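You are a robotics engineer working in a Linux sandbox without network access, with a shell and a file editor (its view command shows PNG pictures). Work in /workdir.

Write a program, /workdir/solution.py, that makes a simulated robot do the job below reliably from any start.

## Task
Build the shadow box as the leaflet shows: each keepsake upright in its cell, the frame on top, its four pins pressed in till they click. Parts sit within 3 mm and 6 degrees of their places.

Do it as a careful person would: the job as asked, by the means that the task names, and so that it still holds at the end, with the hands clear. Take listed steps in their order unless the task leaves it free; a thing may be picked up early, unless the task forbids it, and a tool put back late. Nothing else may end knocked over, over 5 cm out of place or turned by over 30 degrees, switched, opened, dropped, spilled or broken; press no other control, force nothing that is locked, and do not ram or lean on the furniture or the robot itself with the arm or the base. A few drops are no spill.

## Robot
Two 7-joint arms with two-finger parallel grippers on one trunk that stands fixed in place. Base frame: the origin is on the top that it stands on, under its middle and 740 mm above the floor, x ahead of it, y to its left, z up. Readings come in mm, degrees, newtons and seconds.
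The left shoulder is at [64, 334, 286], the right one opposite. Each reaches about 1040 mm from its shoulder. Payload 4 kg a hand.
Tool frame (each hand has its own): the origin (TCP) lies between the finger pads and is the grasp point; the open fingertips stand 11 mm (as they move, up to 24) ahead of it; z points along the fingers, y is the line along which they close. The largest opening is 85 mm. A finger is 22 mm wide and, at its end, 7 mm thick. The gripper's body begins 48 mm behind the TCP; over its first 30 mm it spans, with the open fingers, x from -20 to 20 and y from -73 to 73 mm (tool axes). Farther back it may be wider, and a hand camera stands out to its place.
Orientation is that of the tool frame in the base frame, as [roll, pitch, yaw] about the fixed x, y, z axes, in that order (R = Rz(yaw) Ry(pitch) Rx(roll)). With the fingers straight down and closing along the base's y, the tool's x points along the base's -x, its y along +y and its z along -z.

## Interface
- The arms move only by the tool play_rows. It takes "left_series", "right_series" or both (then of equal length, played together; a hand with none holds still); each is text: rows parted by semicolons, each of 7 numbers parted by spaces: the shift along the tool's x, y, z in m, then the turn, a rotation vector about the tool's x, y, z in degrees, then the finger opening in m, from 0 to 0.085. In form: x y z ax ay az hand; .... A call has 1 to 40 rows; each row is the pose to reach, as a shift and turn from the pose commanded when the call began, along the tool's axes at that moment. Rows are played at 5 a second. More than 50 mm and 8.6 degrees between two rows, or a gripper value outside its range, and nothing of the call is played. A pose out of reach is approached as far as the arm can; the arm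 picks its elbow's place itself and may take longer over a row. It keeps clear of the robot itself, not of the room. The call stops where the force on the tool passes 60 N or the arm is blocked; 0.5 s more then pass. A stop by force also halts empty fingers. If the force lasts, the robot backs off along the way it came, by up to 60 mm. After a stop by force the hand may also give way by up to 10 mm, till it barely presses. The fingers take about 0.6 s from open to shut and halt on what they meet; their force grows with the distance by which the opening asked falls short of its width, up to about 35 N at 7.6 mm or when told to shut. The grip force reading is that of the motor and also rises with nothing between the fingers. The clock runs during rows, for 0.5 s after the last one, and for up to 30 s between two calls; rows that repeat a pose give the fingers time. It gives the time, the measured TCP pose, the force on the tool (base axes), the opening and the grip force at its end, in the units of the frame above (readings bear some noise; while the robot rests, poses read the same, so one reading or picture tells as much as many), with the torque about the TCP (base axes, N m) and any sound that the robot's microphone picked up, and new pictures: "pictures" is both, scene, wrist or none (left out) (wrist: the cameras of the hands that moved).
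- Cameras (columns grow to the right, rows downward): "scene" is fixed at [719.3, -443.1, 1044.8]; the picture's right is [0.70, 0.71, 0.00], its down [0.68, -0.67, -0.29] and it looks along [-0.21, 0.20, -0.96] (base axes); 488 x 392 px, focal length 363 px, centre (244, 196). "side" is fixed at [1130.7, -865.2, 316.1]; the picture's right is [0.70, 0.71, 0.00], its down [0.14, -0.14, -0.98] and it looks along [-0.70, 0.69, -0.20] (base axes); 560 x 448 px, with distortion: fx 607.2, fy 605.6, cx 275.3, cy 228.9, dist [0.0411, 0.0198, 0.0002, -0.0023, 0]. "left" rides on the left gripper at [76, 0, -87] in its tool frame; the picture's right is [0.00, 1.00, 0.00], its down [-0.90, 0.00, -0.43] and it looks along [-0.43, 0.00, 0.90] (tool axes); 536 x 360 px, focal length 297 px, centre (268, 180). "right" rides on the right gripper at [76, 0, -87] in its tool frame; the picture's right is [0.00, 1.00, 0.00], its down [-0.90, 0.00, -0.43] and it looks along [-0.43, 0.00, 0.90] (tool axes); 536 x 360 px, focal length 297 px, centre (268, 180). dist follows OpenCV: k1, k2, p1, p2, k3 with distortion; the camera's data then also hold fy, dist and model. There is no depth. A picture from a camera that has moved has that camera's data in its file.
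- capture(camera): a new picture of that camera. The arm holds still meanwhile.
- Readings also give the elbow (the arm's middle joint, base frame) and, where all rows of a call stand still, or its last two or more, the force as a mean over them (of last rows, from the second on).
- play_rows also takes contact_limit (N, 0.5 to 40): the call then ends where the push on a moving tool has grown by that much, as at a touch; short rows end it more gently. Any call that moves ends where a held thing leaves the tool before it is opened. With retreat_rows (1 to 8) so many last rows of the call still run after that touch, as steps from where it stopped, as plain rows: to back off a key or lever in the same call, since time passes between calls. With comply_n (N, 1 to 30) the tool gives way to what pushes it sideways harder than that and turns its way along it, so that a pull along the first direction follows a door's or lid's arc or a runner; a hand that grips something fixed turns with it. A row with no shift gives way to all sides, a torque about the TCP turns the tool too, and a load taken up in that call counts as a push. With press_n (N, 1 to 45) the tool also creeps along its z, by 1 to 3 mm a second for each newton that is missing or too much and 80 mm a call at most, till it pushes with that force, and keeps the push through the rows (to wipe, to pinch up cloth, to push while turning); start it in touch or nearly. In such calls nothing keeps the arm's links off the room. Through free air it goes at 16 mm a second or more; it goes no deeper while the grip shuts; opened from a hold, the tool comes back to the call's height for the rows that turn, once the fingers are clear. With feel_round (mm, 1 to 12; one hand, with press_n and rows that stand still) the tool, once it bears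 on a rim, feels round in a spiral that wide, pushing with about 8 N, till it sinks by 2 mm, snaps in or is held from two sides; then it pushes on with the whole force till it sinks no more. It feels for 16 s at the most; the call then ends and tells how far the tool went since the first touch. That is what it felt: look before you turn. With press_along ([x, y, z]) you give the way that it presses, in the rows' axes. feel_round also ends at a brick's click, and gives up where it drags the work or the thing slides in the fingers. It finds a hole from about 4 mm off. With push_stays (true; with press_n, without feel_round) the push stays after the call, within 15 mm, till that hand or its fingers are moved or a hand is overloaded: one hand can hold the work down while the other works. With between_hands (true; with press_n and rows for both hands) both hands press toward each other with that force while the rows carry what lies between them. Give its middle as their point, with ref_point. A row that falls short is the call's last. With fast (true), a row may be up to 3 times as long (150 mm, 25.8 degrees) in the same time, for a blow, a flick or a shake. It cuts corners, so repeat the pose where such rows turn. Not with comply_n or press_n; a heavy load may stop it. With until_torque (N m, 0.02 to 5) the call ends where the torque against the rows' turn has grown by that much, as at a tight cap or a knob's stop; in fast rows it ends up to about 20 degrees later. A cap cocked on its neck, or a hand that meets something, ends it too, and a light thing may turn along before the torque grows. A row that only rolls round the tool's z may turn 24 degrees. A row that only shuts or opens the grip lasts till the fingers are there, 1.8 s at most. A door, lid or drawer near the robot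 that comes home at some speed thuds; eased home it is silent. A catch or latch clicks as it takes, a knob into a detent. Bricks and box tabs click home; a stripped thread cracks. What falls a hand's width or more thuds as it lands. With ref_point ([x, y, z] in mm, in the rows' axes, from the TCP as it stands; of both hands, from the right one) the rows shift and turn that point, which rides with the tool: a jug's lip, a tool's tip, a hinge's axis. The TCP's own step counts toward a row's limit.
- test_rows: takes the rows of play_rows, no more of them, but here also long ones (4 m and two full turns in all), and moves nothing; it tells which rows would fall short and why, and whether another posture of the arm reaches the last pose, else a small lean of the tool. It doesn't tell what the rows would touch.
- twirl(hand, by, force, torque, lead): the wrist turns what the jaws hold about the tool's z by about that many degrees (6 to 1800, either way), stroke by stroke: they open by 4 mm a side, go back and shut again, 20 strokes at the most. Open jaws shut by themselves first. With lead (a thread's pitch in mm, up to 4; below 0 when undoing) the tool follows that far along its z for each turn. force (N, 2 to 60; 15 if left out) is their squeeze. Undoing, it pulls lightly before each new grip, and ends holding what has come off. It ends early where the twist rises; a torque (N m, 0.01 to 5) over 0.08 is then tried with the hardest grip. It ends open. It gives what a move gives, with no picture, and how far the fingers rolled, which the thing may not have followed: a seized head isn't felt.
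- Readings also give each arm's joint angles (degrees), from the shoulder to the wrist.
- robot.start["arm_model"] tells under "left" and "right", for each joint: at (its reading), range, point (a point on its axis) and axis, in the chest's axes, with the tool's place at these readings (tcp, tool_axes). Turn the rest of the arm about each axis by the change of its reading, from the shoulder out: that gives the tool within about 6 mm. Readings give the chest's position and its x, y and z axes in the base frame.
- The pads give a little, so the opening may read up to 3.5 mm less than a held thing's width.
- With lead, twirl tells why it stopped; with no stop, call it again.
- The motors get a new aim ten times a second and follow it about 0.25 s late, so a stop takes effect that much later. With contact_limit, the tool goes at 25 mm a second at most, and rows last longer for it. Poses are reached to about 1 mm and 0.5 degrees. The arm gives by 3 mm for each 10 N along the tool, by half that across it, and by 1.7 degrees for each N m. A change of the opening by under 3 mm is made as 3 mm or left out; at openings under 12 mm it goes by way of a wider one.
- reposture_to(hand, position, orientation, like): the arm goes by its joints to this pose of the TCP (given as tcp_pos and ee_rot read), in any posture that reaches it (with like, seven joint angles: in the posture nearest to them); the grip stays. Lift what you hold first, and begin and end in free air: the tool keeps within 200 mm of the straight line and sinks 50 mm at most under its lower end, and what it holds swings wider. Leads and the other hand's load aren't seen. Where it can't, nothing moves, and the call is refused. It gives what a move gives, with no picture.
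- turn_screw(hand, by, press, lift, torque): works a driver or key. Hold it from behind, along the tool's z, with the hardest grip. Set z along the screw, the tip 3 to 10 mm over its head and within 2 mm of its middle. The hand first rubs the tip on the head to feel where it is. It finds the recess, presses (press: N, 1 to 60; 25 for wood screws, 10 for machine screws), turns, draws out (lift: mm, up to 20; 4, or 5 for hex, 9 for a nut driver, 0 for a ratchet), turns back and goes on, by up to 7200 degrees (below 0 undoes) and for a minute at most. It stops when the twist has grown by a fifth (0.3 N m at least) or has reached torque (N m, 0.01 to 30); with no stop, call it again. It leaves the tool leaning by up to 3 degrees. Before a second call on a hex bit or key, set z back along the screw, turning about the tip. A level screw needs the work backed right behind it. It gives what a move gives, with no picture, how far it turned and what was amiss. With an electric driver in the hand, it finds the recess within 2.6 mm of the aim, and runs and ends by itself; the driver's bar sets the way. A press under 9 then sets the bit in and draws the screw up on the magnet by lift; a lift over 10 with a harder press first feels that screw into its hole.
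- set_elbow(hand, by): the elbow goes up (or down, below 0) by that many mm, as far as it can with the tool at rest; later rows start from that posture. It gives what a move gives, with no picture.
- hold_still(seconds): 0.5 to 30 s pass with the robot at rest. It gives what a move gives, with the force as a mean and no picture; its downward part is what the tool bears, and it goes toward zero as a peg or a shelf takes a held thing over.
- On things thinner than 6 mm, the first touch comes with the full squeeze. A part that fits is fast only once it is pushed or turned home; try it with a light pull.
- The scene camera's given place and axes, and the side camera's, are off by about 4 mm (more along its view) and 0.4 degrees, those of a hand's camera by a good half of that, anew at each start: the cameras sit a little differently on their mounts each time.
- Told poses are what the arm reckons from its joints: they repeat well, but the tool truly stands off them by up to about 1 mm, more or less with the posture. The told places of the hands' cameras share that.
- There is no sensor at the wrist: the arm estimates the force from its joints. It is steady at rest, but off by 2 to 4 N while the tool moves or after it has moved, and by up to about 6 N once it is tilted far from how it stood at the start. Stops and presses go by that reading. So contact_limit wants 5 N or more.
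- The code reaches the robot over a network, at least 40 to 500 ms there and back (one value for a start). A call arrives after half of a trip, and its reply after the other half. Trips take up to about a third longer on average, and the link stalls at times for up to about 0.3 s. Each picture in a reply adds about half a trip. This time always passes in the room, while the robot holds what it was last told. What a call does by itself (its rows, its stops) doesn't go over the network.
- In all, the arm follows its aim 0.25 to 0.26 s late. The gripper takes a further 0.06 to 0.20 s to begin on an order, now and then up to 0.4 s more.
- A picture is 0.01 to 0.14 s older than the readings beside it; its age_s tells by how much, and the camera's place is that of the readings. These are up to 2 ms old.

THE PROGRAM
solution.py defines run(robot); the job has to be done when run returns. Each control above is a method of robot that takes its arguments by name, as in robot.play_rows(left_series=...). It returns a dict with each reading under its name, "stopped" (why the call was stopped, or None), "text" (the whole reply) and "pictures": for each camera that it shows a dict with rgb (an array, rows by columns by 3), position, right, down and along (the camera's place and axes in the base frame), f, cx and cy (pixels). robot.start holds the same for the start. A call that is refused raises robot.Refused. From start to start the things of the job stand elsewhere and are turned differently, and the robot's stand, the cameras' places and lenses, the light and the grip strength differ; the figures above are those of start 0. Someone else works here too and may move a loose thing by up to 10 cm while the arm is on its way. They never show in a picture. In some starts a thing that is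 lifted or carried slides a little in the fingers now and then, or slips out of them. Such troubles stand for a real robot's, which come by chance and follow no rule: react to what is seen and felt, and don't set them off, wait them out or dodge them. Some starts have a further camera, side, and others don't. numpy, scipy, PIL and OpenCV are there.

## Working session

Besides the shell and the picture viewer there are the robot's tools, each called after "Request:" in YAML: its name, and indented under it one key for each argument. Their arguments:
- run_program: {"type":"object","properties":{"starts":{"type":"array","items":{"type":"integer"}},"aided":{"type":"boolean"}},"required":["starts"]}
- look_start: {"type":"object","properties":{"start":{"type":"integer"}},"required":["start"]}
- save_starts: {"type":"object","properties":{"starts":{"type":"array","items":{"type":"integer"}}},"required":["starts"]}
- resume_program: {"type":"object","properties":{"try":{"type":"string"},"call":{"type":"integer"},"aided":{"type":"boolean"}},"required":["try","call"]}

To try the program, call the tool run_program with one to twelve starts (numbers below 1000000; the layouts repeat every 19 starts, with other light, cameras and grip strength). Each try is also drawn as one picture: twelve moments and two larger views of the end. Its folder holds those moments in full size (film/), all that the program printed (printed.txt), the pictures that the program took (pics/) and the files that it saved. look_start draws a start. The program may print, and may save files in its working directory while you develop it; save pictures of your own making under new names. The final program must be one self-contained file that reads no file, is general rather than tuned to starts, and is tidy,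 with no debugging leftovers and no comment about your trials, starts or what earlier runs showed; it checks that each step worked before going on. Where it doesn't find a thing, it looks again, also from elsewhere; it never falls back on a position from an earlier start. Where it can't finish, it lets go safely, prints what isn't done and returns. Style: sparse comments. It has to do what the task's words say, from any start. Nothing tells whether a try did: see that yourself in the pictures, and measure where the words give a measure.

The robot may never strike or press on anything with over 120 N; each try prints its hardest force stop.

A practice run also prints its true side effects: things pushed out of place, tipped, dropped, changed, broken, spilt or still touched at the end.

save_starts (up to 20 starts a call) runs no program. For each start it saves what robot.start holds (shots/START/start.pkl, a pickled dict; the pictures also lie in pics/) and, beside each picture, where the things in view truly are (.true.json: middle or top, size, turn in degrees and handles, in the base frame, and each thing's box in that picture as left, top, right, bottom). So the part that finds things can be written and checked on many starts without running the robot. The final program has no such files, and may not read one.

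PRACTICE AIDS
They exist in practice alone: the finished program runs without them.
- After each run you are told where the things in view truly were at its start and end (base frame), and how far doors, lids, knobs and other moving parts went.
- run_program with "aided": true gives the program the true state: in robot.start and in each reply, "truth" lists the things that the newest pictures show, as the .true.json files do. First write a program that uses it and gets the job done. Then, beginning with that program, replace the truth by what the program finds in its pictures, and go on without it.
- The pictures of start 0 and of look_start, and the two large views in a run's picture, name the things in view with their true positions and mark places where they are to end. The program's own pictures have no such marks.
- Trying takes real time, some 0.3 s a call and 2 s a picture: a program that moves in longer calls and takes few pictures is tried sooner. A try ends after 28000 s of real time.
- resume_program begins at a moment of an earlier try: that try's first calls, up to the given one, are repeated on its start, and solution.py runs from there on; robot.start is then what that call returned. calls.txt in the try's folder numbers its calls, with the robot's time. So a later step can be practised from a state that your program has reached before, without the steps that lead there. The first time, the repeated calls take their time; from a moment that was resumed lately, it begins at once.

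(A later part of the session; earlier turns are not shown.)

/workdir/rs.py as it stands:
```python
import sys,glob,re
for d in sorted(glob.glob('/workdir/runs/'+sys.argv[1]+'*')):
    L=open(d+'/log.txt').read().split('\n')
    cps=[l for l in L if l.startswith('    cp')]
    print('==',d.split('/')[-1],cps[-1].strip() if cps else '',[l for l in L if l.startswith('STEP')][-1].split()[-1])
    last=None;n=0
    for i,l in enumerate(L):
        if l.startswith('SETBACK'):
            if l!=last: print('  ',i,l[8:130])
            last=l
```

```bash
cd /workdir && cat src/d_parts.py
```

```text
# ---------------------------------------------------------------- the kit

RIM = 36.
FLOOR = 6.
HOLES = rectangle(186, 162)
GROOVE_X, GROOVE_Y = 29.5, 25.5
LONG, SHORT, RACK_TOP = 181, 157, 30.
BENCH = (40, 960, -460, 160)
WALL = 32.
BOARD_TOP, BAR_TOP = 8., 31.
CELLS = [shift(x, y, FLOOR + 2.5 - RIM) for y in (51, 0, -51) for x in (-59, 0, 59)]
GLARE = np.float32([0, 25, 55])[:, None, None]
SHADE = np.float32([0.33, 0.31, 0.275])
Grasp = namedtuple("Grasp", "pose width cost")


class Part:
    """The tone falls across the outline, going outward; blocks hide what lies behind them.

    Between the fingers, the pose may be off by about give, or as far as one of the slides.
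    """
    contrast, blocks, give, slides = 14., [], None, []

    def edge(self, deep, inner, outer):
        return self.tone(inner) - self.tone(outer)

    def in_hand(self, view, held):
        def centred(fit):
            return abs((inv(view.tool) @ fit.pose @ inv(held))[1, 3]) < 4

        fit = Fit(self, [view], view.tool @ held, self.give)
        if not centred(fit):
            fit = Fit(self, [view], view.tool @ held, np.divide(self.give, 4), (3, 2, 2))
        for slide in self.slides if fit.share < 0.75 else ():
            other = Fit(self, [view], view.tool @ slide @ held, self.give)
            fit = other if other.count > 1.15 * fit.count and centred(other) else fit
        return fit


class Painted(Part):
    contrast, colour, probes = 10., None, []

    def tone(self, rgb):
        return 60 * alike(rgb, self.colour, 1.3)

    def edge(self, deep, inner, outer):
        return norm(inner - outer, axis=-1) * np.minimum(1, 1.5 * alike(deep, self.colour, 1.5))

    def likeness(self, views, T):
        """How well the part's colours lie where this pose puts them, with or without glare on them."""
        scores = []
        for view, (paint, points) in product(views, self.probes):
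            colours, seen = view.colours(apply(T, points))
            if seen.mean() > 0.3:
                scores.append(alike(colours[seen], np.add(paint, GLARE), 1.5).mean(1))
        return np.mean(scores, 0).max() if scores else 0.


class Case(Part):
    """Origin in the middle of the rim's top."""
    rim = np.vstack([edges_of(rectangle(198, 174), 0, 4, 1, 3), edges_of(rectangle(174, 150), 0, 4, -1, 3)])
    holes = np.vstack([edges_of(disc(2.25, x, y, 12), 0, 9, -1) for x, y in HOLES])
    colour, floor = (198, 163, 110), (160, 133, 93)

    def outline(self, eye, reach):
        rim = self.rim[~facing(self.rim, eye) | (eye[2] > 1e3)]
        return np.vstack([rim, self.holes]) if reach < 4 else rim

    def tone(self, rgb):
        return rgb @ np.float32([1, 0, -0.35])

    def balance(self, views, T):
        """Factors on red, green and blue that give the rim its true colour."""
        points = apply(T, edges_of(rectangle(189, 165), 0, 4, 1, 12)[:, :3])
        colours = np.vstack([colours[seen] for colours, seen in (view.colours(points) for view in views)])
        return np.float32(self.colour / np.median(colours, 0))


class Divider(Part):
    """Origin in the middle of the top edge; shows is how much of its height can be seen."""

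    def __init__(self, length, shows=26.):
        self.length = length
        self.bodies = [np.vstack([prism(rectangle(length, 3), -shows, -2.5), lifted(rectangle(length - 5, 3), 0)])]

    def outline(self, eye, reach):
        return silhouette(self.bodies[0], eye, 4)

    def tone(self, rgb):
        return -np.minimum(rgb[..., 1], 120)

    def in_hand(self, view, held):
        """Its sides give the line that it lies in, the end of the dark run along that line its place."""
        slack, s = [.1, .7, .1, .1, .05, .4], np.arange(-30, 30, 0.25)
        line = Fit(self, [view], view.tool @ held, slack).pose
        green = sample(view.rgb[..., 1], view.project(apply(line, np.c_[s + self.length / 2, 0 * s, 0 * s - 2.5]))[None])[0]
        dark = np.median(green[:30])
        light = green[np.argmax(green > dark + 25):][:12].max()
        end = s[np.argmax(green > (dark + light) / 2)] if light > dark + 45 else 0
        return Fit(self, [view], line @ shift(end), slack, (2, 2))


class Fallen(Painted):
    """A divider that lies on its side. Origin in the middle of the upper face, y toward the top edge."""
    colour, edge = (80, 48, 33), Part.edge
    upright = shift(0, 13, -1.5) @ turn(-90)

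    def __init__(self, length):
        self.length = length
        self.body = prism(rectangle(length - 0.8, 25.2), -2.5, 0)
        self.probes = [(self.colour, lifted(rectangle(20, 16, x), 0)) for x in (-55, 0, 55)]
        self.grasps = [Grasp(shift(x, 0, -3.7) @ pointing(yaw) @ shift(z=-fingertip(26)), 26, abs(x) / 20)
                       for x, yaw in product((-55, 62, -length / 2 - 1, length / 2 + 1), (0, 180))]

    def outline(self, eye, reach):
        edges = silhouette(self.body, eye, 1.5)
        ends = np.abs(edges[:, 4]) > 0.7
        return np.vstack([edges[ends], edges[~ends][::4]])

    def match(self, views, guess):
        """Level, unless a tilt suits the pictures clearly better."""
        level = Fit(self, views, levelled(guess, guess[2, 3]), [6, 6, 1, .1, .1, 4], (4, 3, 2, 2))
        fit = max(level, Fit(self, views, guess, [6, 6, 4, 2, 1, 4], (6, 4, 3, 2, 2)), key=lambda f: f.count * (1.1 if f is level else 1))
        fit.score = fit.share * self.likeness(views, fit.pose) * min(1, fit.count / 50) * (tilt_of(fit.pose) < 35)
        return fit

    def spot(self, views, box, levels):
        """Matches at separate places, the best first."""
        guesses = [T for z in levels for T in search(self, views, box, z, 2., range(0, 180, 2), 4)]
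        fits = sorted((self.match(views, T) for T in guesses), key=lambda fit: -fit.score)
        return [fit for k, fit in enumerate(fits) if all(apart(fit.pose, other.pose) > 40 for other in fits[:k])]

    def right_way_up(self, views, T):
        """A long divider has its notches in the top edge, a short one in the bottom edge."""
        def notched(T):
            x = GROOVE_X if self.length == LONG else GROOVE_Y
            marks = [(a * x + b, y, 0) for a, b, y in product((1, -1), range(-4, 5), (5, 7, 9, 11))]
            return sum(view.colours(apply(T, marks))[0].std(0).sum() for view in views)

        return (max if self.length == LONG else min)((T, T @ turn(z=180)), key=notched)


class Rack(Part):
    """The four dividers as they come, side by side."""
    tone = Divider.tone

    def outline(self, eye, reach):
        return np.vstack([edges_of(rectangle(150, 7, 0, y), 0, 4) for y in (-49.5, -16.5, 16.5, 49.5)])


def standing_dividers(view, box):
    """Length and pose of each divider whose face shows in a slanted view."""
    strip, found, lines = Divider(140, 18), [], []
    for guess in search(strip, [view], box, RACK_TOP, 1.5, range(-90, 90, 2), 40):
        if any(abs(between(T, guess)[1]) < 7 and apart(T, guess) < 100 for T in lines):
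            continue
        lines.append(guess)
        fit = max((Fit(strip, [view], guess @ shift(y=y), [1, 10, .1, .1, .1, 3]) for y in (-6, 0, 6)),
                  key=lambda f: f.count)
        s = np.arange(-160, 160, 0.5)
        green = sample(view.rgb[..., 1], view.project(apply(fit.pose, np.c_[s, 0 * s, 0 * s - 5]))[None])[0]
        dark = np.uint8(green < np.median(green[np.abs(s) < 60]) + 25)
        runs = label(cv2.morphologyEx(dark[None], cv2.MORPH_CLOSE, np.ones((1, 21)))[0])[0]
        span = s[(runs == runs[len(s) // 2]) & (runs > 0)]
        for length in (LONG, SHORT):
            if fit.share > 0.6 and abs(len(span) / 2 - length) < 8:
                whole = Fit(Divider(length, 18), [view], fit.pose @ shift(span.mean()), [3, 2, .1, .1, .1, 1], (4, 2, 2))
                if whole.share > 0.7 and all(apart(whole.pose, T) > 10 for _, T in found):
                    found.append((length, whole.pose))
    return found


class Tile(Painted):
    """Origin in the middle of the plate's top, y toward the top of the keepsake.

    Each hold gives the way the jaws close (0 along x, 90 along y), the grip's middle in x and y,
    the keepsake's width there and the fingertips' height over the plate. The first is the firmest.
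    Squeeze is how far under that width the jaws are sent; it is small for brittle keepsakes.
    """
    bodies = [prism(rectangle(54, 46), -2.5, 0)]
    give, heel = [2, 2, 1.5, 3, 3, 3], 0.
    slides = [shift(x, 0, 18 + z) @ turn(y=a) @ shift(z=-18) for x, z, a in product((0, -5, 5), (0, 5), (0, -12, 12))]

    def __init__(self, name, colour, height, holds, shape, faces, squeeze=9.):
        self.name, self.colour, self.squeeze = name, colour, squeeze
        self.grasps = []
        for (rank, (way, x, y, width, tip)), flip, lean in product(enumerate(holds), (0, 180), range(-40, 41, 10)):
            over = max(tip, 1 + 8 * abs(np.sin(np.radians(lean))))
            G = (shift(x, y, over) @ pointing(90 + way + flip) @ shift(self.heel * np.sign(lean))
                 @ turn(y=lean) @ shift(z=-fingertip(width)))
            self.grasps.append(Grasp(G, width, rank + (lean / 20) ** 2))
        self.blocks = [prism(np.array(shape, float), 0, height)]
        self.probes = [(paint, lifted(inside(polygon), z)) for paint, z, polygon in faces]

    def outline(self, eye, reach):
        return silhouette(self.bodies[0], eye)

    def likest(self, views, poses):
        """The likeness and the pose that suits the keepsake's colours best, allowing for a small shift."""
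        def likeness(T):
            return max(self.likeness(views, T @ shift(x, y)) for x, y in np.vstack([(0, 0), disc(1.7, sides=6)]))

        return max(((likeness(T), T) for T in poses), key=lambda way: way[0])

    def both_ways(self, T):
        return [T, T @ turn(z=180)]

    def nearest(self, T, other):
        """Of the poses that look the same as T, the one nearest to the other."""
        return T

    def match(self, views, guess, slack):
        fit = Fit(self, views, guess, slack)
        fit.likeness, fit.pose = self.likest(views, self.both_ways(fit.pose))
        fit.score = fit.likeness * min(fit.share, fit.count / (30 * len(views)))
        return fit

    def spot(self, view, box, levels, size, slack):
        """Matches in the box, starting from level poses at the given heights."""
        guesses = [T for z in levels for T in search(self, [view], box, z, size, range(0, 180, 6), 2)]
        return [self.match([view], T @ turn(z=a), slack) for T in guesses for a in (0, 90)]

    def in_cell(self, view, cell):
        """Likeness and pose of the tile, flat on the cell's floor or leaning on one of its walls."""
        sides = [(turn(z=90 * k), 27 if k % 2 else 23) for k in range(4)]
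        strips = [apply(cell @ R, [(x, y - half, 0) for x, y in product((-19, -16, -13, 13, 16, 19), (2.5, 3.5, 4.5))])
                  for R, half in sides]
        colours = np.array([np.median(view.colours(strip)[0], 0) for strip in strips]) / SHADE
        bare = alike(colours, CASE.floor) - alike(colours, self.colour)
        R, half = sides[bare.argmax()]
        poses = [cell @ R @ shift(0, half + 1.5, 2 * half * np.sin(np.radians(a)) - 2.5) @ turn(a) @ shift(0, -half, 2.5) @ inv(R)
                 for a in (26, 34)] if bare.max() > 0.2 else [cell]
        likeness, T = self.likest([view], [way for T in poses for way in self.both_ways(T)])
        return likeness * (np.median(colours.sum(1)) < 2.2 * sum(self.colour)), T


class Spool(Tile):
    """It has no top, its wood looks much like the board, and the grip has to take in both of its thin flanges."""
    heel = 6.5

    def match(self, views, guess, slack):
        fit = super().match(views, guess, slack)
        fit.score **= 2
        return fit

    def nearest(self, T, other):
        return min(self.both_ways(T), key=lambda way: norm(between(other, way)[3:]))


def fouling(cell, tool, opening):
    """How far the tool, in the case's axes, must rise for its fingers to clear the walls round the cell."""
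    corners = apply(tool, finger_corners(opening))
    over_wall = corners[(np.abs(corners[:, :2] - cell[:2, 3]) > [27.2, 23.2]).any(1)]
    tops = np.where((np.abs(over_wall[:, :2]) > [86, 74]).any(1), 0, WALL - RIM)
    return max(0, (tops - over_wall[:, 2]).max() + 0.5)


def entry(cell, toward, height, tilt):
    """A tile with one corner dipped, shifted toward the cell's outer corner and so high over the dividers."""
    x, y = np.where(cell[:2, 3] < 0, -1, 1)
    corner = shift(27 * x, 23 * y, -2.5)
    return (at_height(cell, WALL - RIM + 2.5 + height) @ shift(x * toward, y * toward)
            @ corner @ turn(-y * tilt, x * tilt) @ inv(corner))


class Board(Part):
    """The board that the tiles come on, with the bar for the pins; origin in the middle of its top."""
    body = prism(rectangle(250, 284), -BOARD_TOP, 0)
    tone = Case.tone

    def outline(self, eye, reach):
        return silhouette(self.body, eye, 6)


class Frame(Painted):
    """Origin in the middle of the top face. Under the rails, a lip of 3 mm fits into the case."""
    colour, give = (88, 50, 33), [2, 2, 1, 2, 2, 1]
    rails = [(0, 79, 198, 16), (0, -79, 198, 16), (91, 0, 16, 174), (-91, 0, 16, 174)]
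    bodies = [prism(rectangle(width, height, x, y), -12, 0) for x, y, width, height in rails]
    holes = np.vstack([edges_of(disc(2.65, x, y, 12), 0, 9, -1) for x, y in HOLES])

    def __init__(self):
        self.grasps = [Grasp(turn(z=90 * k) @ shift(0, 91 if k % 2 else 79, -8) @ turn(z=flip) @ shift(-12)
                             @ pointing(0, 18) @ shift(z=-fingertip(16)), 16, k % 2)
                       for k, flip in product(range(4), (0, 180))]
        self.probes = [(self.colour, side) for side in np.array_split(edges_of(rectangle(183, 159), 0, 4)[:, :3], 8)]

    def outline(self, eye, reach):
        edges = silhouette(np.vstack(self.bodies), eye, 4)
        return np.vstack([edges, self.holes]) if reach < 4 else edges

    def match(self, view, guess, slack):
        """Level, unless a tilt suits the picture clearly better."""
        level = Fit(self, [view], levelled(guess, guess[2, 3]), np.multiply(slack, [1, 1, 1, .1, .1, 1]))
        fit = max(level, Fit(self, [view], guess, slack), key=lambda f: f.count * (1.1 if f is level else 1))
        fit.score = fit.share * self.likeness([view], fit.pose) * min(1, fit.count / 80)
        return fit

    def near(self, view, guess):
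        """The best match round a guess; the case's edges lie close beside the frame's."""
        fits = [self.match(view, guess @ shift(x, y), [3, 3, 2, 1.5, 1.5, 2]) for x, y in [(0, 0), *disc(5, sides=8)]]
        return max(fits, key=lambda f: f.score)

    def spot(self, view, box, levels):
        guesses = [T for z in levels for T in search(self, [view], box, z, 3., range(0, 180, 2))]
        return max((self.match(view, T, [6, 6, 3, 1, 1, 4]) for T in guesses), key=lambda f: f.score)


class Hole(Painted):
    """One of the frame's holes."""
    colour = Frame.colour

    def outline(self, eye, reach):
        return edges_of(disc(2.65), 0, 9, -1)


def lathed(*rings):
    return np.vstack([lifted(disc(radius, sides=20), z) for radius, z in rings])


class Pin(Part):
    """Origin under the middle of the head, z toward its dome. Of a standing pin only the head shows."""
    contrast, give = 5., [.7, .4, .5, 1, 2, .1]
    slides = [shift(0.8 * s, 0, 18 + 0.6 * s) @ turn(y=a) @ shift(z=-18) for s, a in product((0, -4, 4), (0, -12, 12))]
    head = lathed((6.5, 0), (6.5, 9.5), (5.2, 11), (2.5, 12))
    shaft = lathed((1.9, 0), (1.9, -16), (1.3, -18), (0.5, -19))

    def __init__(self, standing):
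        self.standing = standing
        self.bodies = [self.head] if standing else [self.head, self.shaft]

    def outline(self, eye, reach):
        head = silhouette(self.head, eye, 1.5)
        if self.standing:
            return head
        return np.vstack([beside(head, self.shaft, eye), beside(silhouette(self.shaft, eye, 0.8), self.head, eye)])

    def tone(self, rgb):
        return np.minimum(0.55 * rgb[..., 1] - rgb[..., 2], 18)

    def overlap(self, view, brass, T):
        """How well the pin at this pose covers the brass that shows round it."""
        drawn, near = np.zeros((2, *brass.shape), np.uint8)
        for body in self.bodies:
            cv2.fillConvexPoly(drawn, np.int32(16 * cv2.convexHull(np.float32(view.project(apply(T, body))))), 1, shift=4)
        cv2.fillConvexPoly(near, view.hull(T[:3, 3] + prism(disc(20), -6, 6)), 1)
        return (drawn & brass).sum() / max(((drawn & view.free) | (near & brass)).sum(), 1)


def heading_of(pin):
    return np.degrees(np.arctan2(-pin[1, 2], -pin[0, 2]))


def lying(point, heading):
    """Pose of a pin with the middle of its head at the point and its tip toward the heading; x is up."""
    return flat(*point, heading) @ turn(y=-90) @ shift(z=-5.5)


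def upended(point):
    return shift(*point) @ turn(180) @ shift(z=-5.5)


def pin_grasp(pin, place, lean, width, cost):
    """The fingertips just over a place on the ground, where the pin has this pose."""
    tips = raised(place, 0.4 + 8 * abs(np.sin(np.radians(lean))))
    return Grasp(inv(pin) @ tips @ pointing(0, lean) @ shift(z=-fingertip(width)), width, cost)


def grasps_round(pin, leans):
    return [pin_grasp(pin, turn(z=yaw), lean, 13, abs(lean) / 15) for yaw, lean in product(range(0, 360, 30), leans)]


def grasps_to_insert():
    """Of a lying pin, leaning toward its tip."""
    return [pin_grasp(lying((0, 0, 6.5), 0), shift(along), -22, 13, abs(along) / 3) for along in (0, -2, 2, 4)]


def grasps_to_shift(yaws):
    """Of a lying pin, at these yaws to it and square to it. A pin taken askew turns as the fingers shut."""
    pin, grasps = lying((0, 0, 6.5), 0), []
    for yaw, quarter in product([0, 25, -25, *yaws], range(0, 360, 90)):
        span = apply(turn(z=-yaw - quarter) @ pin, np.vstack(LYING.bodies))[:, 1]
        width, askew = np.ptp(span), min(3, abs(wrap(yaw, 90)) / 8)
        for aside, lean in product((0, 3, -3, 6, -6) + (8, -8) * int(width < 24), range(-30, 31, 10)):
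            place = turn(z=yaw + quarter) @ shift(aside, span.min() + width / 2)
            grasps.append(pin_grasp(pin, place, lean, width, (width - 13) / 6 + askew + abs(aside) / 4 + abs(lean) / 10))
    return grasps


def on_leaflet(point):
    return point[0] > 330 and point[1] > 70


def brass_in(view):
    brass = np.uint8(LYING.tone(view.rgb * view.gain) > 6)
    return cv2.morphologyEx(brass, cv2.MORPH_CLOSE, np.ones((3, 3))) & view.free


def pins_in(view, box, level):
    """Fits of the pins that show in the box, the best first; level gives the height of what is under a point."""
    brass = brass_in(view)
    depth = cv2.distanceTransform(brass, cv2.DIST_L2, 5)
    blobs, count = label(brass)
    found = []
    for row, column in maximum_position(cv2.GaussianBlur(depth, (0, 0), 1.5), blobs, range(1, count + 1)):
        uv = np.array([column, row])
        low, high = view.point_at(uv, level(view.point_at(uv, 12)) + 6.5), view.point_at(uv, BAR_TOP + 6)
        radius = depth[row, column] * apply(inv(view.pose), low)[2] / view.f
        if not (2.8 < radius < 11 and box[0] < low[0] < box[1] and box[2] < low[1] < box[3]) or on_leaflet(low):
            continue
        guess = max((lying(low, heading) for heading in range(0, 360, 15)), key=lambda T: LYING.overlap(view, brass, T))
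        ways, fits = [("lying", LYING, guess), ("upended", LYING, upended(low))], []
        if abs(level(high) - BAR_TOP) < 1:
            ways.append(("standing", STANDING, shift(*high[:2], BAR_TOP)))
        for stance, pin, T in ways:
            fit = Fit(pin, [view], T, [.3, 3, 3, 10, 1, .1] if stance == "lying" else [3, 3, .3, .1, .1, .1], (4, 3, 2, 2))
            fit.stance, fit.part = stance, pin
            fit.score = pin.overlap(view, brass, fit.pose) - 0.06 * (stance == "upended")
            fits.append(fit)
        found.append(max(fits, key=lambda f: f.score))
    return sorted((fit for fit in found if fit.score > 0.4), key=lambda f: -f.score)


def star_point(k):
    a = np.radians(90 + 72 * k + np.array([-25, 0, 25]))
    return np.c_[np.cos(a), np.sin(a)] * [[8], [15], [8]]


WHITE, RED, BLACK = (185, 172, 158), (135, 32, 28), (22, 19, 17)
TILES = [
    Tile("lighthouse", (34, 48, 90), 19.5, [(0, 0, -8, 19, 1), (90, 0, -0.3, 39.5, 4)], [(-9.5, -20), (9.5, -20), (7.7, 10), (0, 19.5), (-7.7, 10)],
         [(WHITE, 18.5, rectangle(8, 6, 0, -16.5)), (RED, 18, rectangle(8, 6, 0, -9.5)),
          (WHITE, 17.3, rectangle(8, 6, 0, -2.4)), (RED, 16.7, rectangle(8, 6, 0, 5)),
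          (BLACK, 14, rectangle(5, 6, 0, 13))], squeeze=1.6),
    Tile("star", (84, 51, 94), 15.5, [(0, 0, 3, 28.5, 7), (90, 0, 1.4, 27.1, 7)], [star_point(k)[1] for k in range(5)],
         [((205, 160, 40), 15.5, star_point(k)) for k in range(5)], squeeze=2.2),
    Tile("boat", (31, 79, 72), 16.5, [(0, 0, -6, 25.6, 8), (90, -1.5, 0.4, 33.3, 8)], [(-9, -16.3), (9, -16.3), (12.8, -8), (-2.8, 17), (-12.8, -8)],
         [(WHITE, 16.5, [(-10, -8), (11, -8), (-2.8, 17)]), ((58, 35, 23), 16.5, rectangle(18, 8, 0, -12))]),
    Tile("compass", (31, 29, 26), 14.5, [(0, 0, 0, 26, 6), (90, 0, 2.5, 31, 3.5)], np.vstack([disc(13), rectangle(6, 5, 0, 15.5)]),
         [((205, 192, 165), 14.5, rectangle(4, 9, -6, 0)), ((205, 192, 165), 14.5, rectangle(4, 9, 6, 0)),
          ((150, 28, 24), 14.5, [(-2.8, 0.3), (2.8, 0.3), (0, 8)]), ((105, 63, 7), 10, rectangle(5, 5, 0, 15.7)),
          ((32, 40, 62), 14.5, [(2.8, -0.3), (-2.8, -0.3), (0, -8)])]),
    Tile("heart", (195, 103, 116), 16.5, [(0, 0, 3, 26, 8), (90, 0, -1, 26, 8)],
         [(0, -14), (13, 2), (12, 9), (7, 12), (-7, 12), (-12, 9), (-13, 2)],
         [((165, 42, 38), 16.5, polygon) for polygon in (disc(3, 9, 8), disc(3, -9, 8), [(0, -14), (4, -8), (-4, -8)])]),
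    Tile("bottle", (161, 122, 29), 18.5, [(0, 0, -4, 18, 1), (90, 0, -0.5, 39, 4)], [(-9, -20), (9, -20), (9, 4), (4.3, 19), (-4.3, 19), (-9, 4)],
         [((42, 76, 46), 17, rectangle(10, 20, 0, -8)), ((131, 88, 47), 13, rectangle(6, 4.5, 0, 16.5)),
          ((42, 76, 46), 17, rectangle(10, 5, 0, -16))]),
    Tile("house", (42, 73, 30), 17.5, [(0, 0, 1, 26, 8), (90, 0, 0.3, 30.7, 8)], [(-10, -15), (10, -15), (13, 3), (0, 15.7), (-13, 3)],
         [(RED, 17.5, [(-13, 3), (13, 3), (0, 15.7)]), (WHITE, 17.5, rectangle(20, 7, 0, -0.5)),
          ((40, 56, 106), 17.5, rectangle(5.5, 11, 0, -9.5))]),
    Tile("photo", (142, 59, 21), 15.5, [(90, 0, 0, 24, 7), (0, 0, 0, 38, 7)], rectangle(38, 24),
         [((50, 78, 40), 15.5, rectangle(34, 4, 0, -8.7)), ((85, 112, 140), 15.5, rectangle(18, 4.5, 7, 8)),
          ((58, 60, 66), 15.5, rectangle(22, 5, 0, -4.5))]),
    Spool("spool", (190, 172, 158), 21.5, [(0, 0, 0, 24, 1), (90, 0, 0, 24, 1)], disc(12),
          [((205, 172, 123), 21.5, disc(4.5, x, y)) for x, y in disc(7, sides=4)], squeeze=2.),
]
CASE, BOARD, RACK, FRAME, HOLE, LYING, STANDING = Case(), Board(), Rack(), Frame(), Hole(), Pin(False), Pin(True)
```

```bash
cd /workdir && cat src/b_arm.py && cat pl.sh && ls runs | tail -12
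```

```text
# ---------------------------------------------------------------- arms

WRIST = 309.5
HAND = np.array([[70, 0, -100, 34], [-30, 0, -100, 26], [0, 0, -80, 40], [0, 0, -140, 45], [0, 0, -220, 46], [0, 0, -WRIST, 56]])
GUARD = np.vstack([HAND, [[0, 30, -40, 45], [0, -30, -40, 45], [0, 0, -100, 55], [0, 0, -220, 55]]])
LUG = [(-54, y, -83) for y in (-24, -12, 0, 12, 24)]
PARKED = {"left": shift(330, 230, 380) @ pointing(180), "right": shift(230, -680, 350) @ pointing(110)}
READY = {"left": shift(330, -80, 330) @ pointing(120), "right": shift(330, -180, 330) @ pointing(180, 20)}
ALOFT = 190.


class Chain:
    """Kinematics of one arm, from the model that the robot gives at the start."""

    def __init__(self, start, side):
        model = start["arm_model"][side]
        chest = pose(start["chest position"], np.array(start["chest axes"]).T)
        self.zero = np.array(model["at"])
        self.low, self.high = np.array(model["range"]).T
        self.points = apply(chest, model["point"])
        self.axes = unit(np.array(model["axis"]) @ chest[:3, :3].T)
        self.tool = chest @ pose(model["tcp"], np.array(model["tool_axes"]).T)

    def forward(self, q):
        turns = Rotation.from_rotvec(self.axes * np.radians(q - self.zero)[:, None]).as_matrix()
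        T, points, axes = np.eye(4), [], []
        for point, axis, R in zip(self.points, self.axes, turns):
            points.append(apply(T, point))
            axes.append(T[:3, :3] @ axis)
            T = T @ pose(point - R @ point, R)
        return T @ self.tool, np.array(points), np.array(axes)

    def bearing(self, T):
        wrist = apply(T, (0, 0, -WRIST)) - self.points[0]
        return np.degrees(np.arctan2(wrist[1], wrist[0]))

    def inverse(self, T, swivel=0.):
        """Joint angles with the elbow up and the third joint at swivel, or None."""
        if not 240 < norm(apply(T, (0, 0, -WRIST)) - self.points[1]) < 734:
            return None
        q = np.array([self.bearing(T) * self.axes[0, 2], 30, swivel, 90, 0, 60, 0])
        q[6] = between(self.forward(q)[0], T)[5]
        free = [0, 1, 3, 4, 5, 6]
        for _ in range(40):
            here, points, axes = self.forward(q)
            error = np.r_[(T - here)[:3, 3] / 300, Rotation.from_matrix((T @ inv(here))[:3, :3]).as_rotvec()]
            if np.abs(error).max() < 2e-3:
                return wrap(q)
            J = np.c_[np.cross(axes, here[:3, 3] - points) / 300, axes].T[:, free]
            d = np.linalg.solve(J.T @ J + 1e-4 * np.eye(6), J.T @ error)
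            q[free] += np.degrees(d) * min(1, 0.5 / np.abs(d).max())
        return None

    def strain(self, T):
        """0 for an easy pose, more near a joint's end or a singular wrist, inf out of reach."""
        q = self.inverse(T)
        if q is None or not (14 < q[3] < 141 and 2 < q[5] < 112 and abs(q[4]) < 110 and abs(q[6]) < 168):
            return np.inf
        return (max(0, q[3] - 130) + max(0, 35 - q[3]) / 2 + max(0, 20 - q[5])
                + max(0, abs(q[6]) - 150) / 2 + max(0, abs(q[4]) - 45) / 5) / 10


class Arm:
    def __init__(self, robot, side):
        self.robot, self.side = robot, side
        self.chain = Chain(robot.start, side)
        self.read(robot.start)
        self.aim = self.at
        self.opening, self.bulky = min(85., self.width), False
        self.mount = inv(self.at) @ camera_pose(robot.start["pictures"][side])
        self.correction = np.eye(4)
        self.gain = np.ones(3, np.float32)

    def read(self, reply):
        side = self.side
        self.reply = reply
        axes = Rotation.from_euler("xyz", reply[side + "_ee_rot"], degrees=True).as_matrix()
        self.at = pose(reply[side + "_tcp_pos"], axes)
        self.width = reply[side + "_grip_width"]
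        self.force = np.array(reply[side + "_force"])
        self.moment = np.array(reply[side + "_moment"])
        self.q = np.array(reply[side + "_joint angles"])
        self.elbow = np.array(reply[side + "_elbow"])

    def rows(self, way):
        return {self.side + "_series": "; ".join(
            " ".join(f"{v:.6f}" for v in [*between(self.aim, T) / [1e3, 1e3, 1e3, 1, 1, 1], opening / 1e3])
            for T, opening in way)}

    def play(self, poses, opening=None, **options):
        """One row for each pose. True if the last one was reached."""
        self.opening = self.opening if opening is None else float(np.clip(opening, 0, 85))
        alarms = 0
        while poses:
            part, poses = poses[:40], poses[40:]
            self.read(self.robot.play_rows(**self.rows([(T, self.opening) for T in part]), **options))
            stopped = self.reply["stopped"] or ""
            row = int((re.findall(r"row (\d+)", stopped) or [len(part)])[0])
            if "left the tool" in stopped:
                self.aim, alarms = self.at, alarms + 1
                if not self.holds() or alarms > 3:
                    raise Setback("it slipped out of the fingers")
                poses = self.line(part[row - 1]) + part[row:] + poses
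            elif "on the row's line" in stopped:
                A, B = ([self.aim] + part)[row - 1:row + 1]
                way = between(A, B)
                self.aim = A @ step(way * (between(A, self.at)[:3] @ way[:3]) / max(way[:3] @ way[:3], 1e-3))
                return False
            elif stopped or "out of reach" in self.reply["text"]:
                self.aim = self.at
                return False
            else:
                self.aim = part[-1]
        return True

    def holds(self):
        return self.width > self.opening + 0.55

    def bumped(self):
        stopped = self.reply["stopped"]
        return bool(stopped) and "robot's body" not in stopped

    def line(self, goal, start=None, stride=30., swing=7.):
        start = self.aim if start is None else start
        d = between(start, goal)
        n = max(1, int(np.ceil(max(norm(d[:3]) / stride, norm(d[3:]) / swing))))
        return [start @ step(d * k / n) for k in range(1, n + 1)]

    def move(self, goal, opening=None, stride=30., **options):
        return self.play(self.line(goal, stride=stride), opening, **options)

    def through(self, goals, stride, swing, **options):
        way = []
        for goal in goals:
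            way += self.line(goal, way[-1] if way else None, stride, swing)
        return self.play(way, **options)

    def grip(self, opening):
        self.play([self.aim] * 3, opening)
        return self.width

    def route(self, goal, height, start=None, q=None):
        """Up, across and down, turning the way that keeps the last joint in its range.

        A bulky load is kept level; otherwise the wrist takes the shortest way.
        """
        start, q = (self.aim, self.q) if start is None else (start, q)
        A, B = (at_height(T, max(height, T[2, 3])) for T in (start, goal))
        target = self.chain.inverse(goal)
        yaws = [yaw_of(T @ DOWN) for T in (A, B)]
        leans = [between(pointing(yaw), T) if self.bulky else between(np.eye(4), T @ inv(pointing(yaw)))
                 for T, yaw in zip((A, B), yaws)]
        spin = wrap(yaws[1] - yaws[0])
        if target is not None and abs(target[6]) < 170:
            sense = self.chain.axes[0, 2]
            expected = sense * (target[[0, 4, 6]].sum() - q[[0, 4, 6]].sum() + 0.7 * q[2])
            spin += 360 * round((expected - spin) / 360)
        n = int(np.ceil(max(1, norm((B - A)[:3, 3]) / 38, (abs(spin) + norm((leans[1] - leans[0])[3:])) / 8)))
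        across = []
        for t in np.arange(1, n + 1) / n:
            lean, upright = turn(*(leans[0] * (1 - t) + leans[1] * t)[3:]), pointing(yaws[0] + spin * t)
            across.append(shift(*(A * (1 - t) + B * t)[:3, 3]) @ (upright @ lean if self.bulky else lean @ upright))
        up = self.line(A, start) if A[2, 3] > start[2, 3] + 1 else []
        return up + across + (self.line(goal, B) if B[2, 3] > goal[2, 3] + 1 else [])

    def rise(self, z, stride=30.):
        """Straight up or, where that is out of reach, slanting homeward."""
        if self.aim[2, 3] < z - 1 and not self.move(at_height(self.aim, z), stride=stride) and not self.bumped():
            home = (READY[self.side] - self.aim)[:3, 3]
            self.move(shift(*(home * (z - self.aim[2, 3]) / home[2])) @ self.aim, stride=stride)
        return self.aim[2, 3] > z - 3

    def lift_elbow(self):
        shoulder = self.chain.points[1]
        axis = unit(apply(self.at, (0, 0, -WRIST)) - shoulder)
        out = self.elbow - shoulder - axis * (axis @ (self.elbow - shoulder))
        if norm(out) * norm(axis[:2]) - out[2] > 22:
            log('  elbow', self.side, self.q)
            self.read(self.robot.set_elbow(hand=self.side, by=300))

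    def travel(self, goal, height=0., opening=None, exactly=True):
        """By rows where they get there, else by the joints, high over the bench.

        The rows go in stages, as the elbow sinks while the hand turns.
        """
        def arrives(way):
            for first in range(0, len(way), 12):
                stage = self.line(way[first], stride=40, swing=8.3) + way[first + 1:first + 12]
                reached = self.play(stage, opening)
                if self.bumped() or norm(between(self.aim, stage[-1])) > 20:
                    return False
                self.lift_elbow()
            return reached or not exactly or self.move(goal)

        there = arrives(self.route(goal, height))
        if not there and not self.bumped() and self.rise(ALOFT):
            log('  by the joints', self.side, self.q)
            high = at_height(goal, max(goal[2, 3], ALOFT))
            vias = (shift(*(t * (READY[self.side] - high)[:3, 3])) @ high for t in (0, 0.3, 0.6, 1))
            self.reposture(next((T for T in vias if self.chain.strain(T) < np.inf), READY[self.side]))
            there = arrives(self.route(goal, max(height, goal[2, 3] + 20)))
        if not there:
            raise Setback(self.reply["stopped"] or f"the {self.side} hand did not get where it was sent")
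        self.aim = self.aim @ step(0.25 * between(self.aim, self.at))

    def detour(self, goals, height, opening):
        """Asks the robot about the way to these poses: 0 if it is free, 2 if it takes another posture, else inf."""
        way, start, q = [], self.aim, self.q
        for goal in goals:
            way += self.route(goal, height, start, q)[-2::-4][::-1] + [goal]
            start, q = goal, self.chain.inverse(goal)
        text = self.robot.test_rows(**self.rows([(T, opening) for T in way[:40]]))["text"]
        log('  test_rows', text[:200]) if "every row is in reach" not in text else None
        if "every row is in reach" in text:
            return 0
        return 2 if "another posture" in text and "would meet" not in text else np.inf

    def reposture(self, goal):
        q = self.chain.inverse(goal)
        angles = Rotation.from_matrix(goal[:3, :3]).as_euler("xyz", degrees=True)
        self.read(self.robot.reposture_to(hand=self.side, position=goal[:3, 3].tolist(),
                                          orientation=angles.tolist(), like=q.tolist()))
        self.aim = self.at if self.reply["stopped"] else goal

    def look(self):
        picture = self.robot.capture(camera=self.side)["pictures"][self.side]
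        return View(picture, self)

    def camera_on(self, point, distance, axes, row=130):
        """Tool pose with these axes that shows the point in the given row of the picture."""
        seen = apply(self.mount, unit(np.array([0, (row - 180) / 297, 1])) * distance)
        return shift(*(np.asarray(point) - apply(axes, seen))) @ axes
# pl.sh run from to : compact log
sed -n "$2,$3p" runs/$1/log.txt | grep -v "case moved\|^board\|test_rows\|recover at\|pins \[\]" | sed -E 's/ err \[[^]]*\]//; s/stopped in row.*/STOP/; s/ +/ /g; s/\/(look_at|hover|scan)//; s/ call / c/' | cut -c1-170 | awk '/^ #/{printf "%s",$0; next} {print}'
085_start92
085_start93
085_start94
085_start95
086_start88
086_start89
086_start90
086_start91
086_start92
086_start93
086_start94
086_start95
```

```bash
cd /workdir && for s in 88 92; do echo == $s; grep -n "EXP\|DROP\|SETBACK\|fallen\|close\|gripped\|passed\|dividers\|STEP" runs/086_start$s/log.txt | cut -c1-230 | head -70; done
```

```text
== 88
1:EXP /workdir/runs/086_start88 88 {'n': 0, 'which': 1, 'f': 0, 'side': -1}
2:STEP finding the case 0.00
10:STEP setting up the left camera 33.80
19:STEP setting up the right camera 67.40
28:STEP finding the kit 98.70
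32:STEP a long divider 98.70
33:    #14 find_dividers/look_at r call 47
34:dividers [(157, array([ 746.4, -239.2,   30. ,    0.1,    0.1])), (157, array([ 746.4, -272.3,   30. ,    0.1,    0.2])), (181, array([ 746.5, -305.2,   30. ,    0.1,    0. ])), (181, array([ 746.6, -337.9,   29.9,    0.1,    0
37:   gripped at [ 753.3 -304.2   42.3] err [ 0.  -0.6 -0.7 -0.1  0.1 -0.1] F [0.3 0.5 2.4] w 2.70  
59:STEP a long divider 173.80
60:    #20 find_dividers/look_at r call 84
61:dividers [(157, array([ 746.7, -270.4,   30. ,    0.1,    0. ])), (181, array([ 746.9, -336.7,   30. ,    0.2,    0.1]))]
64:   gripped at [ 754.  -336.3   41.3] err [-0.  -0.1  0.4 -0.1 -0.1 -0. ] F [0.8 0.3 1.2] w 2.70  
65:SETBACK a long divider it slipped out of the fingers 
67:STEP a long divider 198.10
68:    #22 find_dividers/look_at r call 98
69:dividers [(157, array([ 746.6, -269.7,   30. ,    0.1,    0.1]))]
70:    #23 find_dividers/look_at r call 101
71:dividers [(157, array([ 746.6, -269.7,   30. ,    0.1,    0.1])), (157, array([ 746.6, -269.7,   30. ,    0.1,    0.1])), (157, array([ 746.8, -236.7,   30. ,    0.2,    0.1]))]
72:    #24 find_dividers/look_at r call 104
73:dividers [(157, array([ 746.6, -269.7,   30. ,    0.1,    0.1])), (157, array([ 746.6, -269.7,   30. ,    0.1,    0.1])), (157, array([ 746.8, -236.7,   30. ,    0.2,    0.1])), (157, array([ 746.8, -236.7,   30. ,    0.1,    0
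74:    #25 find_dividers/look_at r call 107
75:dividers [(157, array([ 746.6, -269.7,   30. ,    0.1,    0.1])), (157, array([ 746.6, -269.7,   30. ,    0.1,    0.1])), (157, array([ 746.8, -236.7,   30. ,    0.2,    0.1])), (157, array([ 746.8, -236.7,   30. ,    0.1,    0
76:    #26 find_fallen/scan r call 111
77:fallen [(array([ 747.8, -351.1,    8.7,   -0.5,    5.2]), 0.92), (array([ 557.9, -182.2,   -0.3,   90.1,    0. ]), 0.44)]
78:    #27 find_fallen/look_at r call 113
79:    #28 find_fallen/look_at r call 116
80:  close [ 746.4 -347.9   15.7   -0.2    2.7] 0.91
84:   gripped at [ 685.2 -349.4   38.9] err [ 0.8  0.6 -3.  -0.1  0.1  0.1] F [ 1.4 -2.6  5.5] w 20.00  
85:SETBACK a long divider it was not gripped 
87:STEP a long divider 270.60
88:    #29 find_dividers/look_at r call 127
89:dividers [(157, array([ 746.8, -269.4,   30. ,    0.2,    0.1]))]
90:    #30 find_dividers/look_at r call 130
91:dividers [(157, array([ 746.8, -269.4,   30. ,    0.2,    0.1])), (157, array([ 746.5, -269.6,   30. ,    0.1,    0.1])), (157, array([ 746.6, -236.7,   30. ,    0.2,    0. ]))]
92:    #31 find_dividers/look_at r call 133
93:dividers [(157, array([ 746.8, -269.4,   30. ,    0.2,    0.1])), (157, array([ 746.5, -269.6,   30. ,    0.1,    0.1])), (157, array([ 746.6, -236.7,   30. ,    0.2,    0. ])), (157, array([ 746.7, -236.6,   30. ,    0.1,    0
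94:    #32 find_dividers/look_at r call 136
95:dividers [(157, array([ 746.8, -269.4,   30. ,    0.2,    0.1])), (157, array([ 746.5, -269.6,   30. ,    0.1,    0.1])), (157, array([ 746.6, -236.7,   30. ,    0.2,    0. ])), (157, array([ 746.7, -236.6,   30. ,    0.1,    0
96:    #33 find_fallen/scan r call 140
97:fallen [(array([ 745.1, -335.8,   38.2,   -1. ,    0. ]), 0.92)]
98:    #34 find_fallen/look_at r call 142
99:    #35 find_fallen/look_at r call 145
100:  close [ 746.7 -345.8   16.3   -1.     6.1] 0.90
104:   gripped at [ 656.2 -346.7   37.8] err [ 1.   0.2 -1.5  0.   0.1  0.1] F [ 1.5 -2.8  4.3] w 19.70  
105:SETBACK a long divider it was not gripped 
107:STEP a long divider 343.30
108:    #36 find_dividers/look_at r call 156
109:dividers [(157, array([ 746.6, -269.4,   30. ,    0.1,    0. ]))]
110:    #37 find_dividers/look_at r call 159
111:dividers [(157, array([ 746.6, -269.4,   30. ,    0.1,    0. ])), (157, array([ 746.5, -269.3,   30. ,    0.1,    0.1])), (157, array([ 746.7, -236.5,   30. ,    0.3,    0.1]))]
112:    #38 find_dividers/look_at r call 162
113:dividers [(157, array([ 746.6, -269.4,   30. ,    0.1,    0. ])), (157, array([ 746.5, -269.3,   30. ,    0.1,    0.1])), (157, array([ 746.7, -236.5,   30. ,    0.3,    0.1])), (157, array([ 746.6, -236.7,   30. ,    0.1,    
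114:    #39 find_dividers/look_at r call 165
115:dividers [(157, array([ 746.6, -269.4,   30. ,    0.1,    0. ])), (157, array([ 746.5, -269.3,   30. ,    0.1,    0.1])), (157, array([ 746.7, -236.5,   30. ,    0.3,    0.1])), (157, array([ 746.6, -236.7,   30. ,    0.1,    
116:    #40 find_fallen/scan r call 169
117:fallen [(array([ 745.4, -331.4,   38.2,  178.1,    0. ]), 0.88), (array([ 558.1, -182.1,   -0.4,   90.3,    0. ]), 0.46)]
118:    #41 find_fallen/look_at r call 171
119:    #42 find_fallen/look_at r call 174
120:  close [ 747.1 -341.4   16.2  178.2    5.7] 0.88
122:   gripped at [ 685.9 -341.6   38. ] err [ 0.9 -0.1 -1.9  0.1  0.2  0.1] F [ 0.8 -0.5  4.8] w 19.70  
123:SETBACK a long divider it was not gripped 
125:STEP a long divider 414.60
126:    #43 find_dividers/look_at r call 184
127:dividers [(157, array([ 746.8, -269.4,   30. ,    0.2,    0.1]))]
128:    #44 find_dividers/look_at r call 187
129:dividers [(157, array([ 746.8, -269.4,   30. ,    0.2,    0.1])), (157, array([ 746.5, -269.4,   30. ,    0. ,    0.2])), (157, array([ 746.6, -236.4,   30. ,    0.2,    0. ]))]
130:    #45 find_dividers/look_at r call 190
131:dividers [(157, array([ 746.8, -269.4,   30. ,    0.2,    0.1])), (157, array([ 746.5, -269.4,   30. ,    0. ,    0.2])), (157, array([ 746.6, -236.4,   30. ,    0.2,    0. ])), (157, array([ 746.8, -236.3,   30. ,    0.1,    
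132:    #46 find_dividers/look_at r call 193
== 92
1:EXP /workdir/runs/086_start92 92 {'n': 0, 'which': 1, 'f': 0.6, 'side': -1}
2:STEP finding the case 0.00
10:STEP setting up the left camera 27.70
19:STEP setting up the right camera 56.30
28:STEP finding the kit 82.00
32:STEP a long divider 82.00
33:    #14 find_dividers/look_at r call 47
34:dividers [(157, array([ 792.6, -220.1,   30. ,   -0.3,    0.1])), (157, array([ 792.5, -253.2,   30. ,   -0.3,    0.1])), (181, array([ 792.4, -286.3,   30. ,   -0.3,    0. ])), (181, array([ 792. , -319.2,   30. ,   -0.3,    0
37:   gripped at [ 798.6 -286.1   41.5] err [-0.1  0.5  0.2  0.   0.   0.1] F [-1.4  3.2 -1.2] w 2.70  
49:STEP a long divider 123.80
50:    #18 find_dividers/look_at r call 72
51:dividers [(157, array([ 792.1, -253. ,   30. ,   -0.1,    0.1])), (181, array([ 791. , -318.9,   30. ,   -0.1,    0.2]))]
54:   gripped at [ 798.2 -319.    41.3] err [-0.1  0.1  0.3  0.1  0.   0. ] F [-2.2  2.1 -0.1] w 2.70  
55:SETBACK a long divider it slipped out of the fingers 
57:STEP a long divider 143.90
58:    #20 find_dividers/look_at r call 86
59:dividers [(157, array([ 792.6, -253.9,   30. ,   -0.1,    0. ])), (181, array([ 793.6, -319.8,   30. ,   -0.1,    0.1]))]
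62:   gripped at [ 800.3 -319.7   41. ] err [-0.1  0.4  0.6 -0.1  0.   0. ] F [ 1.3  2.3 -0.1] w 2.70  
74:STEP a short divider 184.70
75:    #24 find_dividers/look_at r call 111
76:dividers [(157, array([ 793.1, -252.9,   30. ,   -0.2,    0.1]))]
79:   gripped at [ 788.4 -254.    41.9] err [ 0.2  0.1 -0.2 -0.   0.  -0. ] F [-0.4  1.  -1. ] w 2.70  
80:SETBACK a short divider it slipped out of the fingers 
82:STEP a short divider 203.60
83:    #26 find_dividers/look_at r call 124
84:dividers []
85:    #27 find_dividers/look_at r call 127
86:dividers [(157, array([ 792.8, -220.1,   30.1,    0. ,    0.1]))]
89:   gripped at [ 788.2 -221.5   41.7] err [ 0.1  0.2  0.1  0.  -0.  -0.1] F [-0.3  0.3 -1.6] w 2.70  
102:STEP a short divider 257.30
103:    #31 find_dividers/look_at r call 153
104:dividers []
105:    #32 find_dividers/look_at r call 156
106:dividers []
107:    #33 find_dividers/look_at r call 159
108:dividers []
109:    #34 find_dividers/look_at r call 162
110:dividers []
111:    #35 find_fallen/scan r call 166
112:fallen [(array([ 792.6, -243. ,   16.1,   -0.1,    0. ]), 0.97), (array([ 624.4, -183.8,    6.2,   88. ,    0. ]), 0.57), (array([ 573.1, -183.8,   17. ,   88.3,    0. ]), 0.55)]
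113:    #36 find_fallen/look_at r call 168
114:    #37 find_fallen/look_at r call 171
115:  close [ 792.  -242.9   15.8  179.9    0.1] 0.83
117:   gripped at [ 736.5 -243.1   35.8] err [-0.5  0.2  0.1  0.1  0.  -0.2] F [-0.3  1.4  1.7] w 26.00  
118:   passed at [533.6 -65.  237.3] err [-1.2 -0.3  0.6 -0.  -0.4  0.2] F [-1.4  2.7  1.2] w 3.20  
```

```bash
cd /workdir && python3 rs.py 085 | cut -c1-260; echo; grep -l "divider it slipped" runs/*/log.txt | tr '\n' ' '; echo; sed -n 60,66p runs/086_start88/log.txt | cut -c1-200; grep -n "left the tool" runs/086_start88/trace.txt runs/086_start92/trace.txt | cut -c1-260
```

```text
== 085_start84 cp 0 call 659 1095.80
== 085_start85 cp 0 call 625 1133.70
== 085_start86 cp 0 call 710 1080.90
   254 the photo it slipped out of the fingers 
   290 the spool it is no longer where it was 
   341 the frame it slipped out of the fingers 
== 085_start87 cp 0 call 834 1401.30
   107 the lighthouse it was not gripped 
   183 the compass it is no longer where it was 
== 085_start88 cp 0 call 843 1571.20
   160 a short divider it does not go into its grooves 
   461 a pin it slipped out of the fingers 
== 085_start89 cp 0 call 711 1208.10
   104 the lighthouse it is no longer where it was 
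== 085_start90 cp 0 call 685 1152.50
   239 the photo it slipped out of the fingers 
   277 the spool something is in the way of the fingers 
== 085_start91 cp 0 call 647 1108.20
== 085_start92 cp 0 call 699 1054.60
   135 the star it slipped out of the fingers 
== 085_start93 cp 17 call 235 611.40
   90 a long divider it does not go into its grooves 
   182 a long divider it is not to be seen 
== 085_start94 cp 0 call 712 1213.30
   404 a pin something is in the way of the fingers 
== 085_start95 cp 0 call 667 1139.50
   104 the lighthouse it slipped out of the fingers 

runs/065_start75/log.txt runs/065_start77/log.txt runs/065_start83/log.txt runs/086_start88/log.txt runs/086_start91/log.txt runs/086_start92/log.txt 
    #20 find_dividers/look_at r call 84
dividers [(157, array([ 746.7, -270.4,   30. ,    0.1,    0. ])), (181, array([ 746.9, -336.7,   30. ,    0.2,    0.1]))]
    #21 take_standing r call 87
  seen [-0.25  0.36  0.    0.05  0.   -0.13] 0.78 60.67
   gripped at [ 754.  -336.3   41.3] err [-0.  -0.1  0.4 -0.1 -0.1 -0. ] F [0.8 0.3 1.2] w 2.70  
SETBACK a long divider it slipped out of the fingers 
   recover at [ 754.3 -340.    71.9] err [ 0.  0.  0.  0. -0.  0.] F [ 0.4 -0.9  2.1] w 0.00 stopped in row 1 (right hand): the held thing left the tool; the comma 
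runs/086_start88/trace.txt:73:93 194.5 right at [ 754.3 -340.    71.9] rot [-179.9, -19.9, 0.0] q [ 1.4 52.1  4.9 73.3 -7.4 35.   6.3] F [ 0.4 -0.9  2.1] w 0.0 ['stopped in row 1 (right hand): the held thing left the tool; the commanded pose is now the measure
runs/086_start92/trace.txt:63:81 141.0 right at [ 717.6 -299.6   92. ] rot [179.8, -20.2, -0.3] q [ 5.4 46.2  3.8 81.9 -2.5 31.8 -1.7] F [-0.1  2.7  0. ] w 0.0 ['stopped in row 4 (right hand): the held thing left the tool; the commanded pose is now the measure
runs/086_start92/trace.txt:95:119 200.7 right at [ 788.6 -254.2   72.4] rot [179.9, -20.1, -0.1] q [ 7.2 56.8  0.7 62.2  2.9 41.1 -8.9] F [-1.7  3.  -0.8] w 0.0 ['stopped in row 3 (right hand): the held thing left the tool; the commanded pose is now the measur
```

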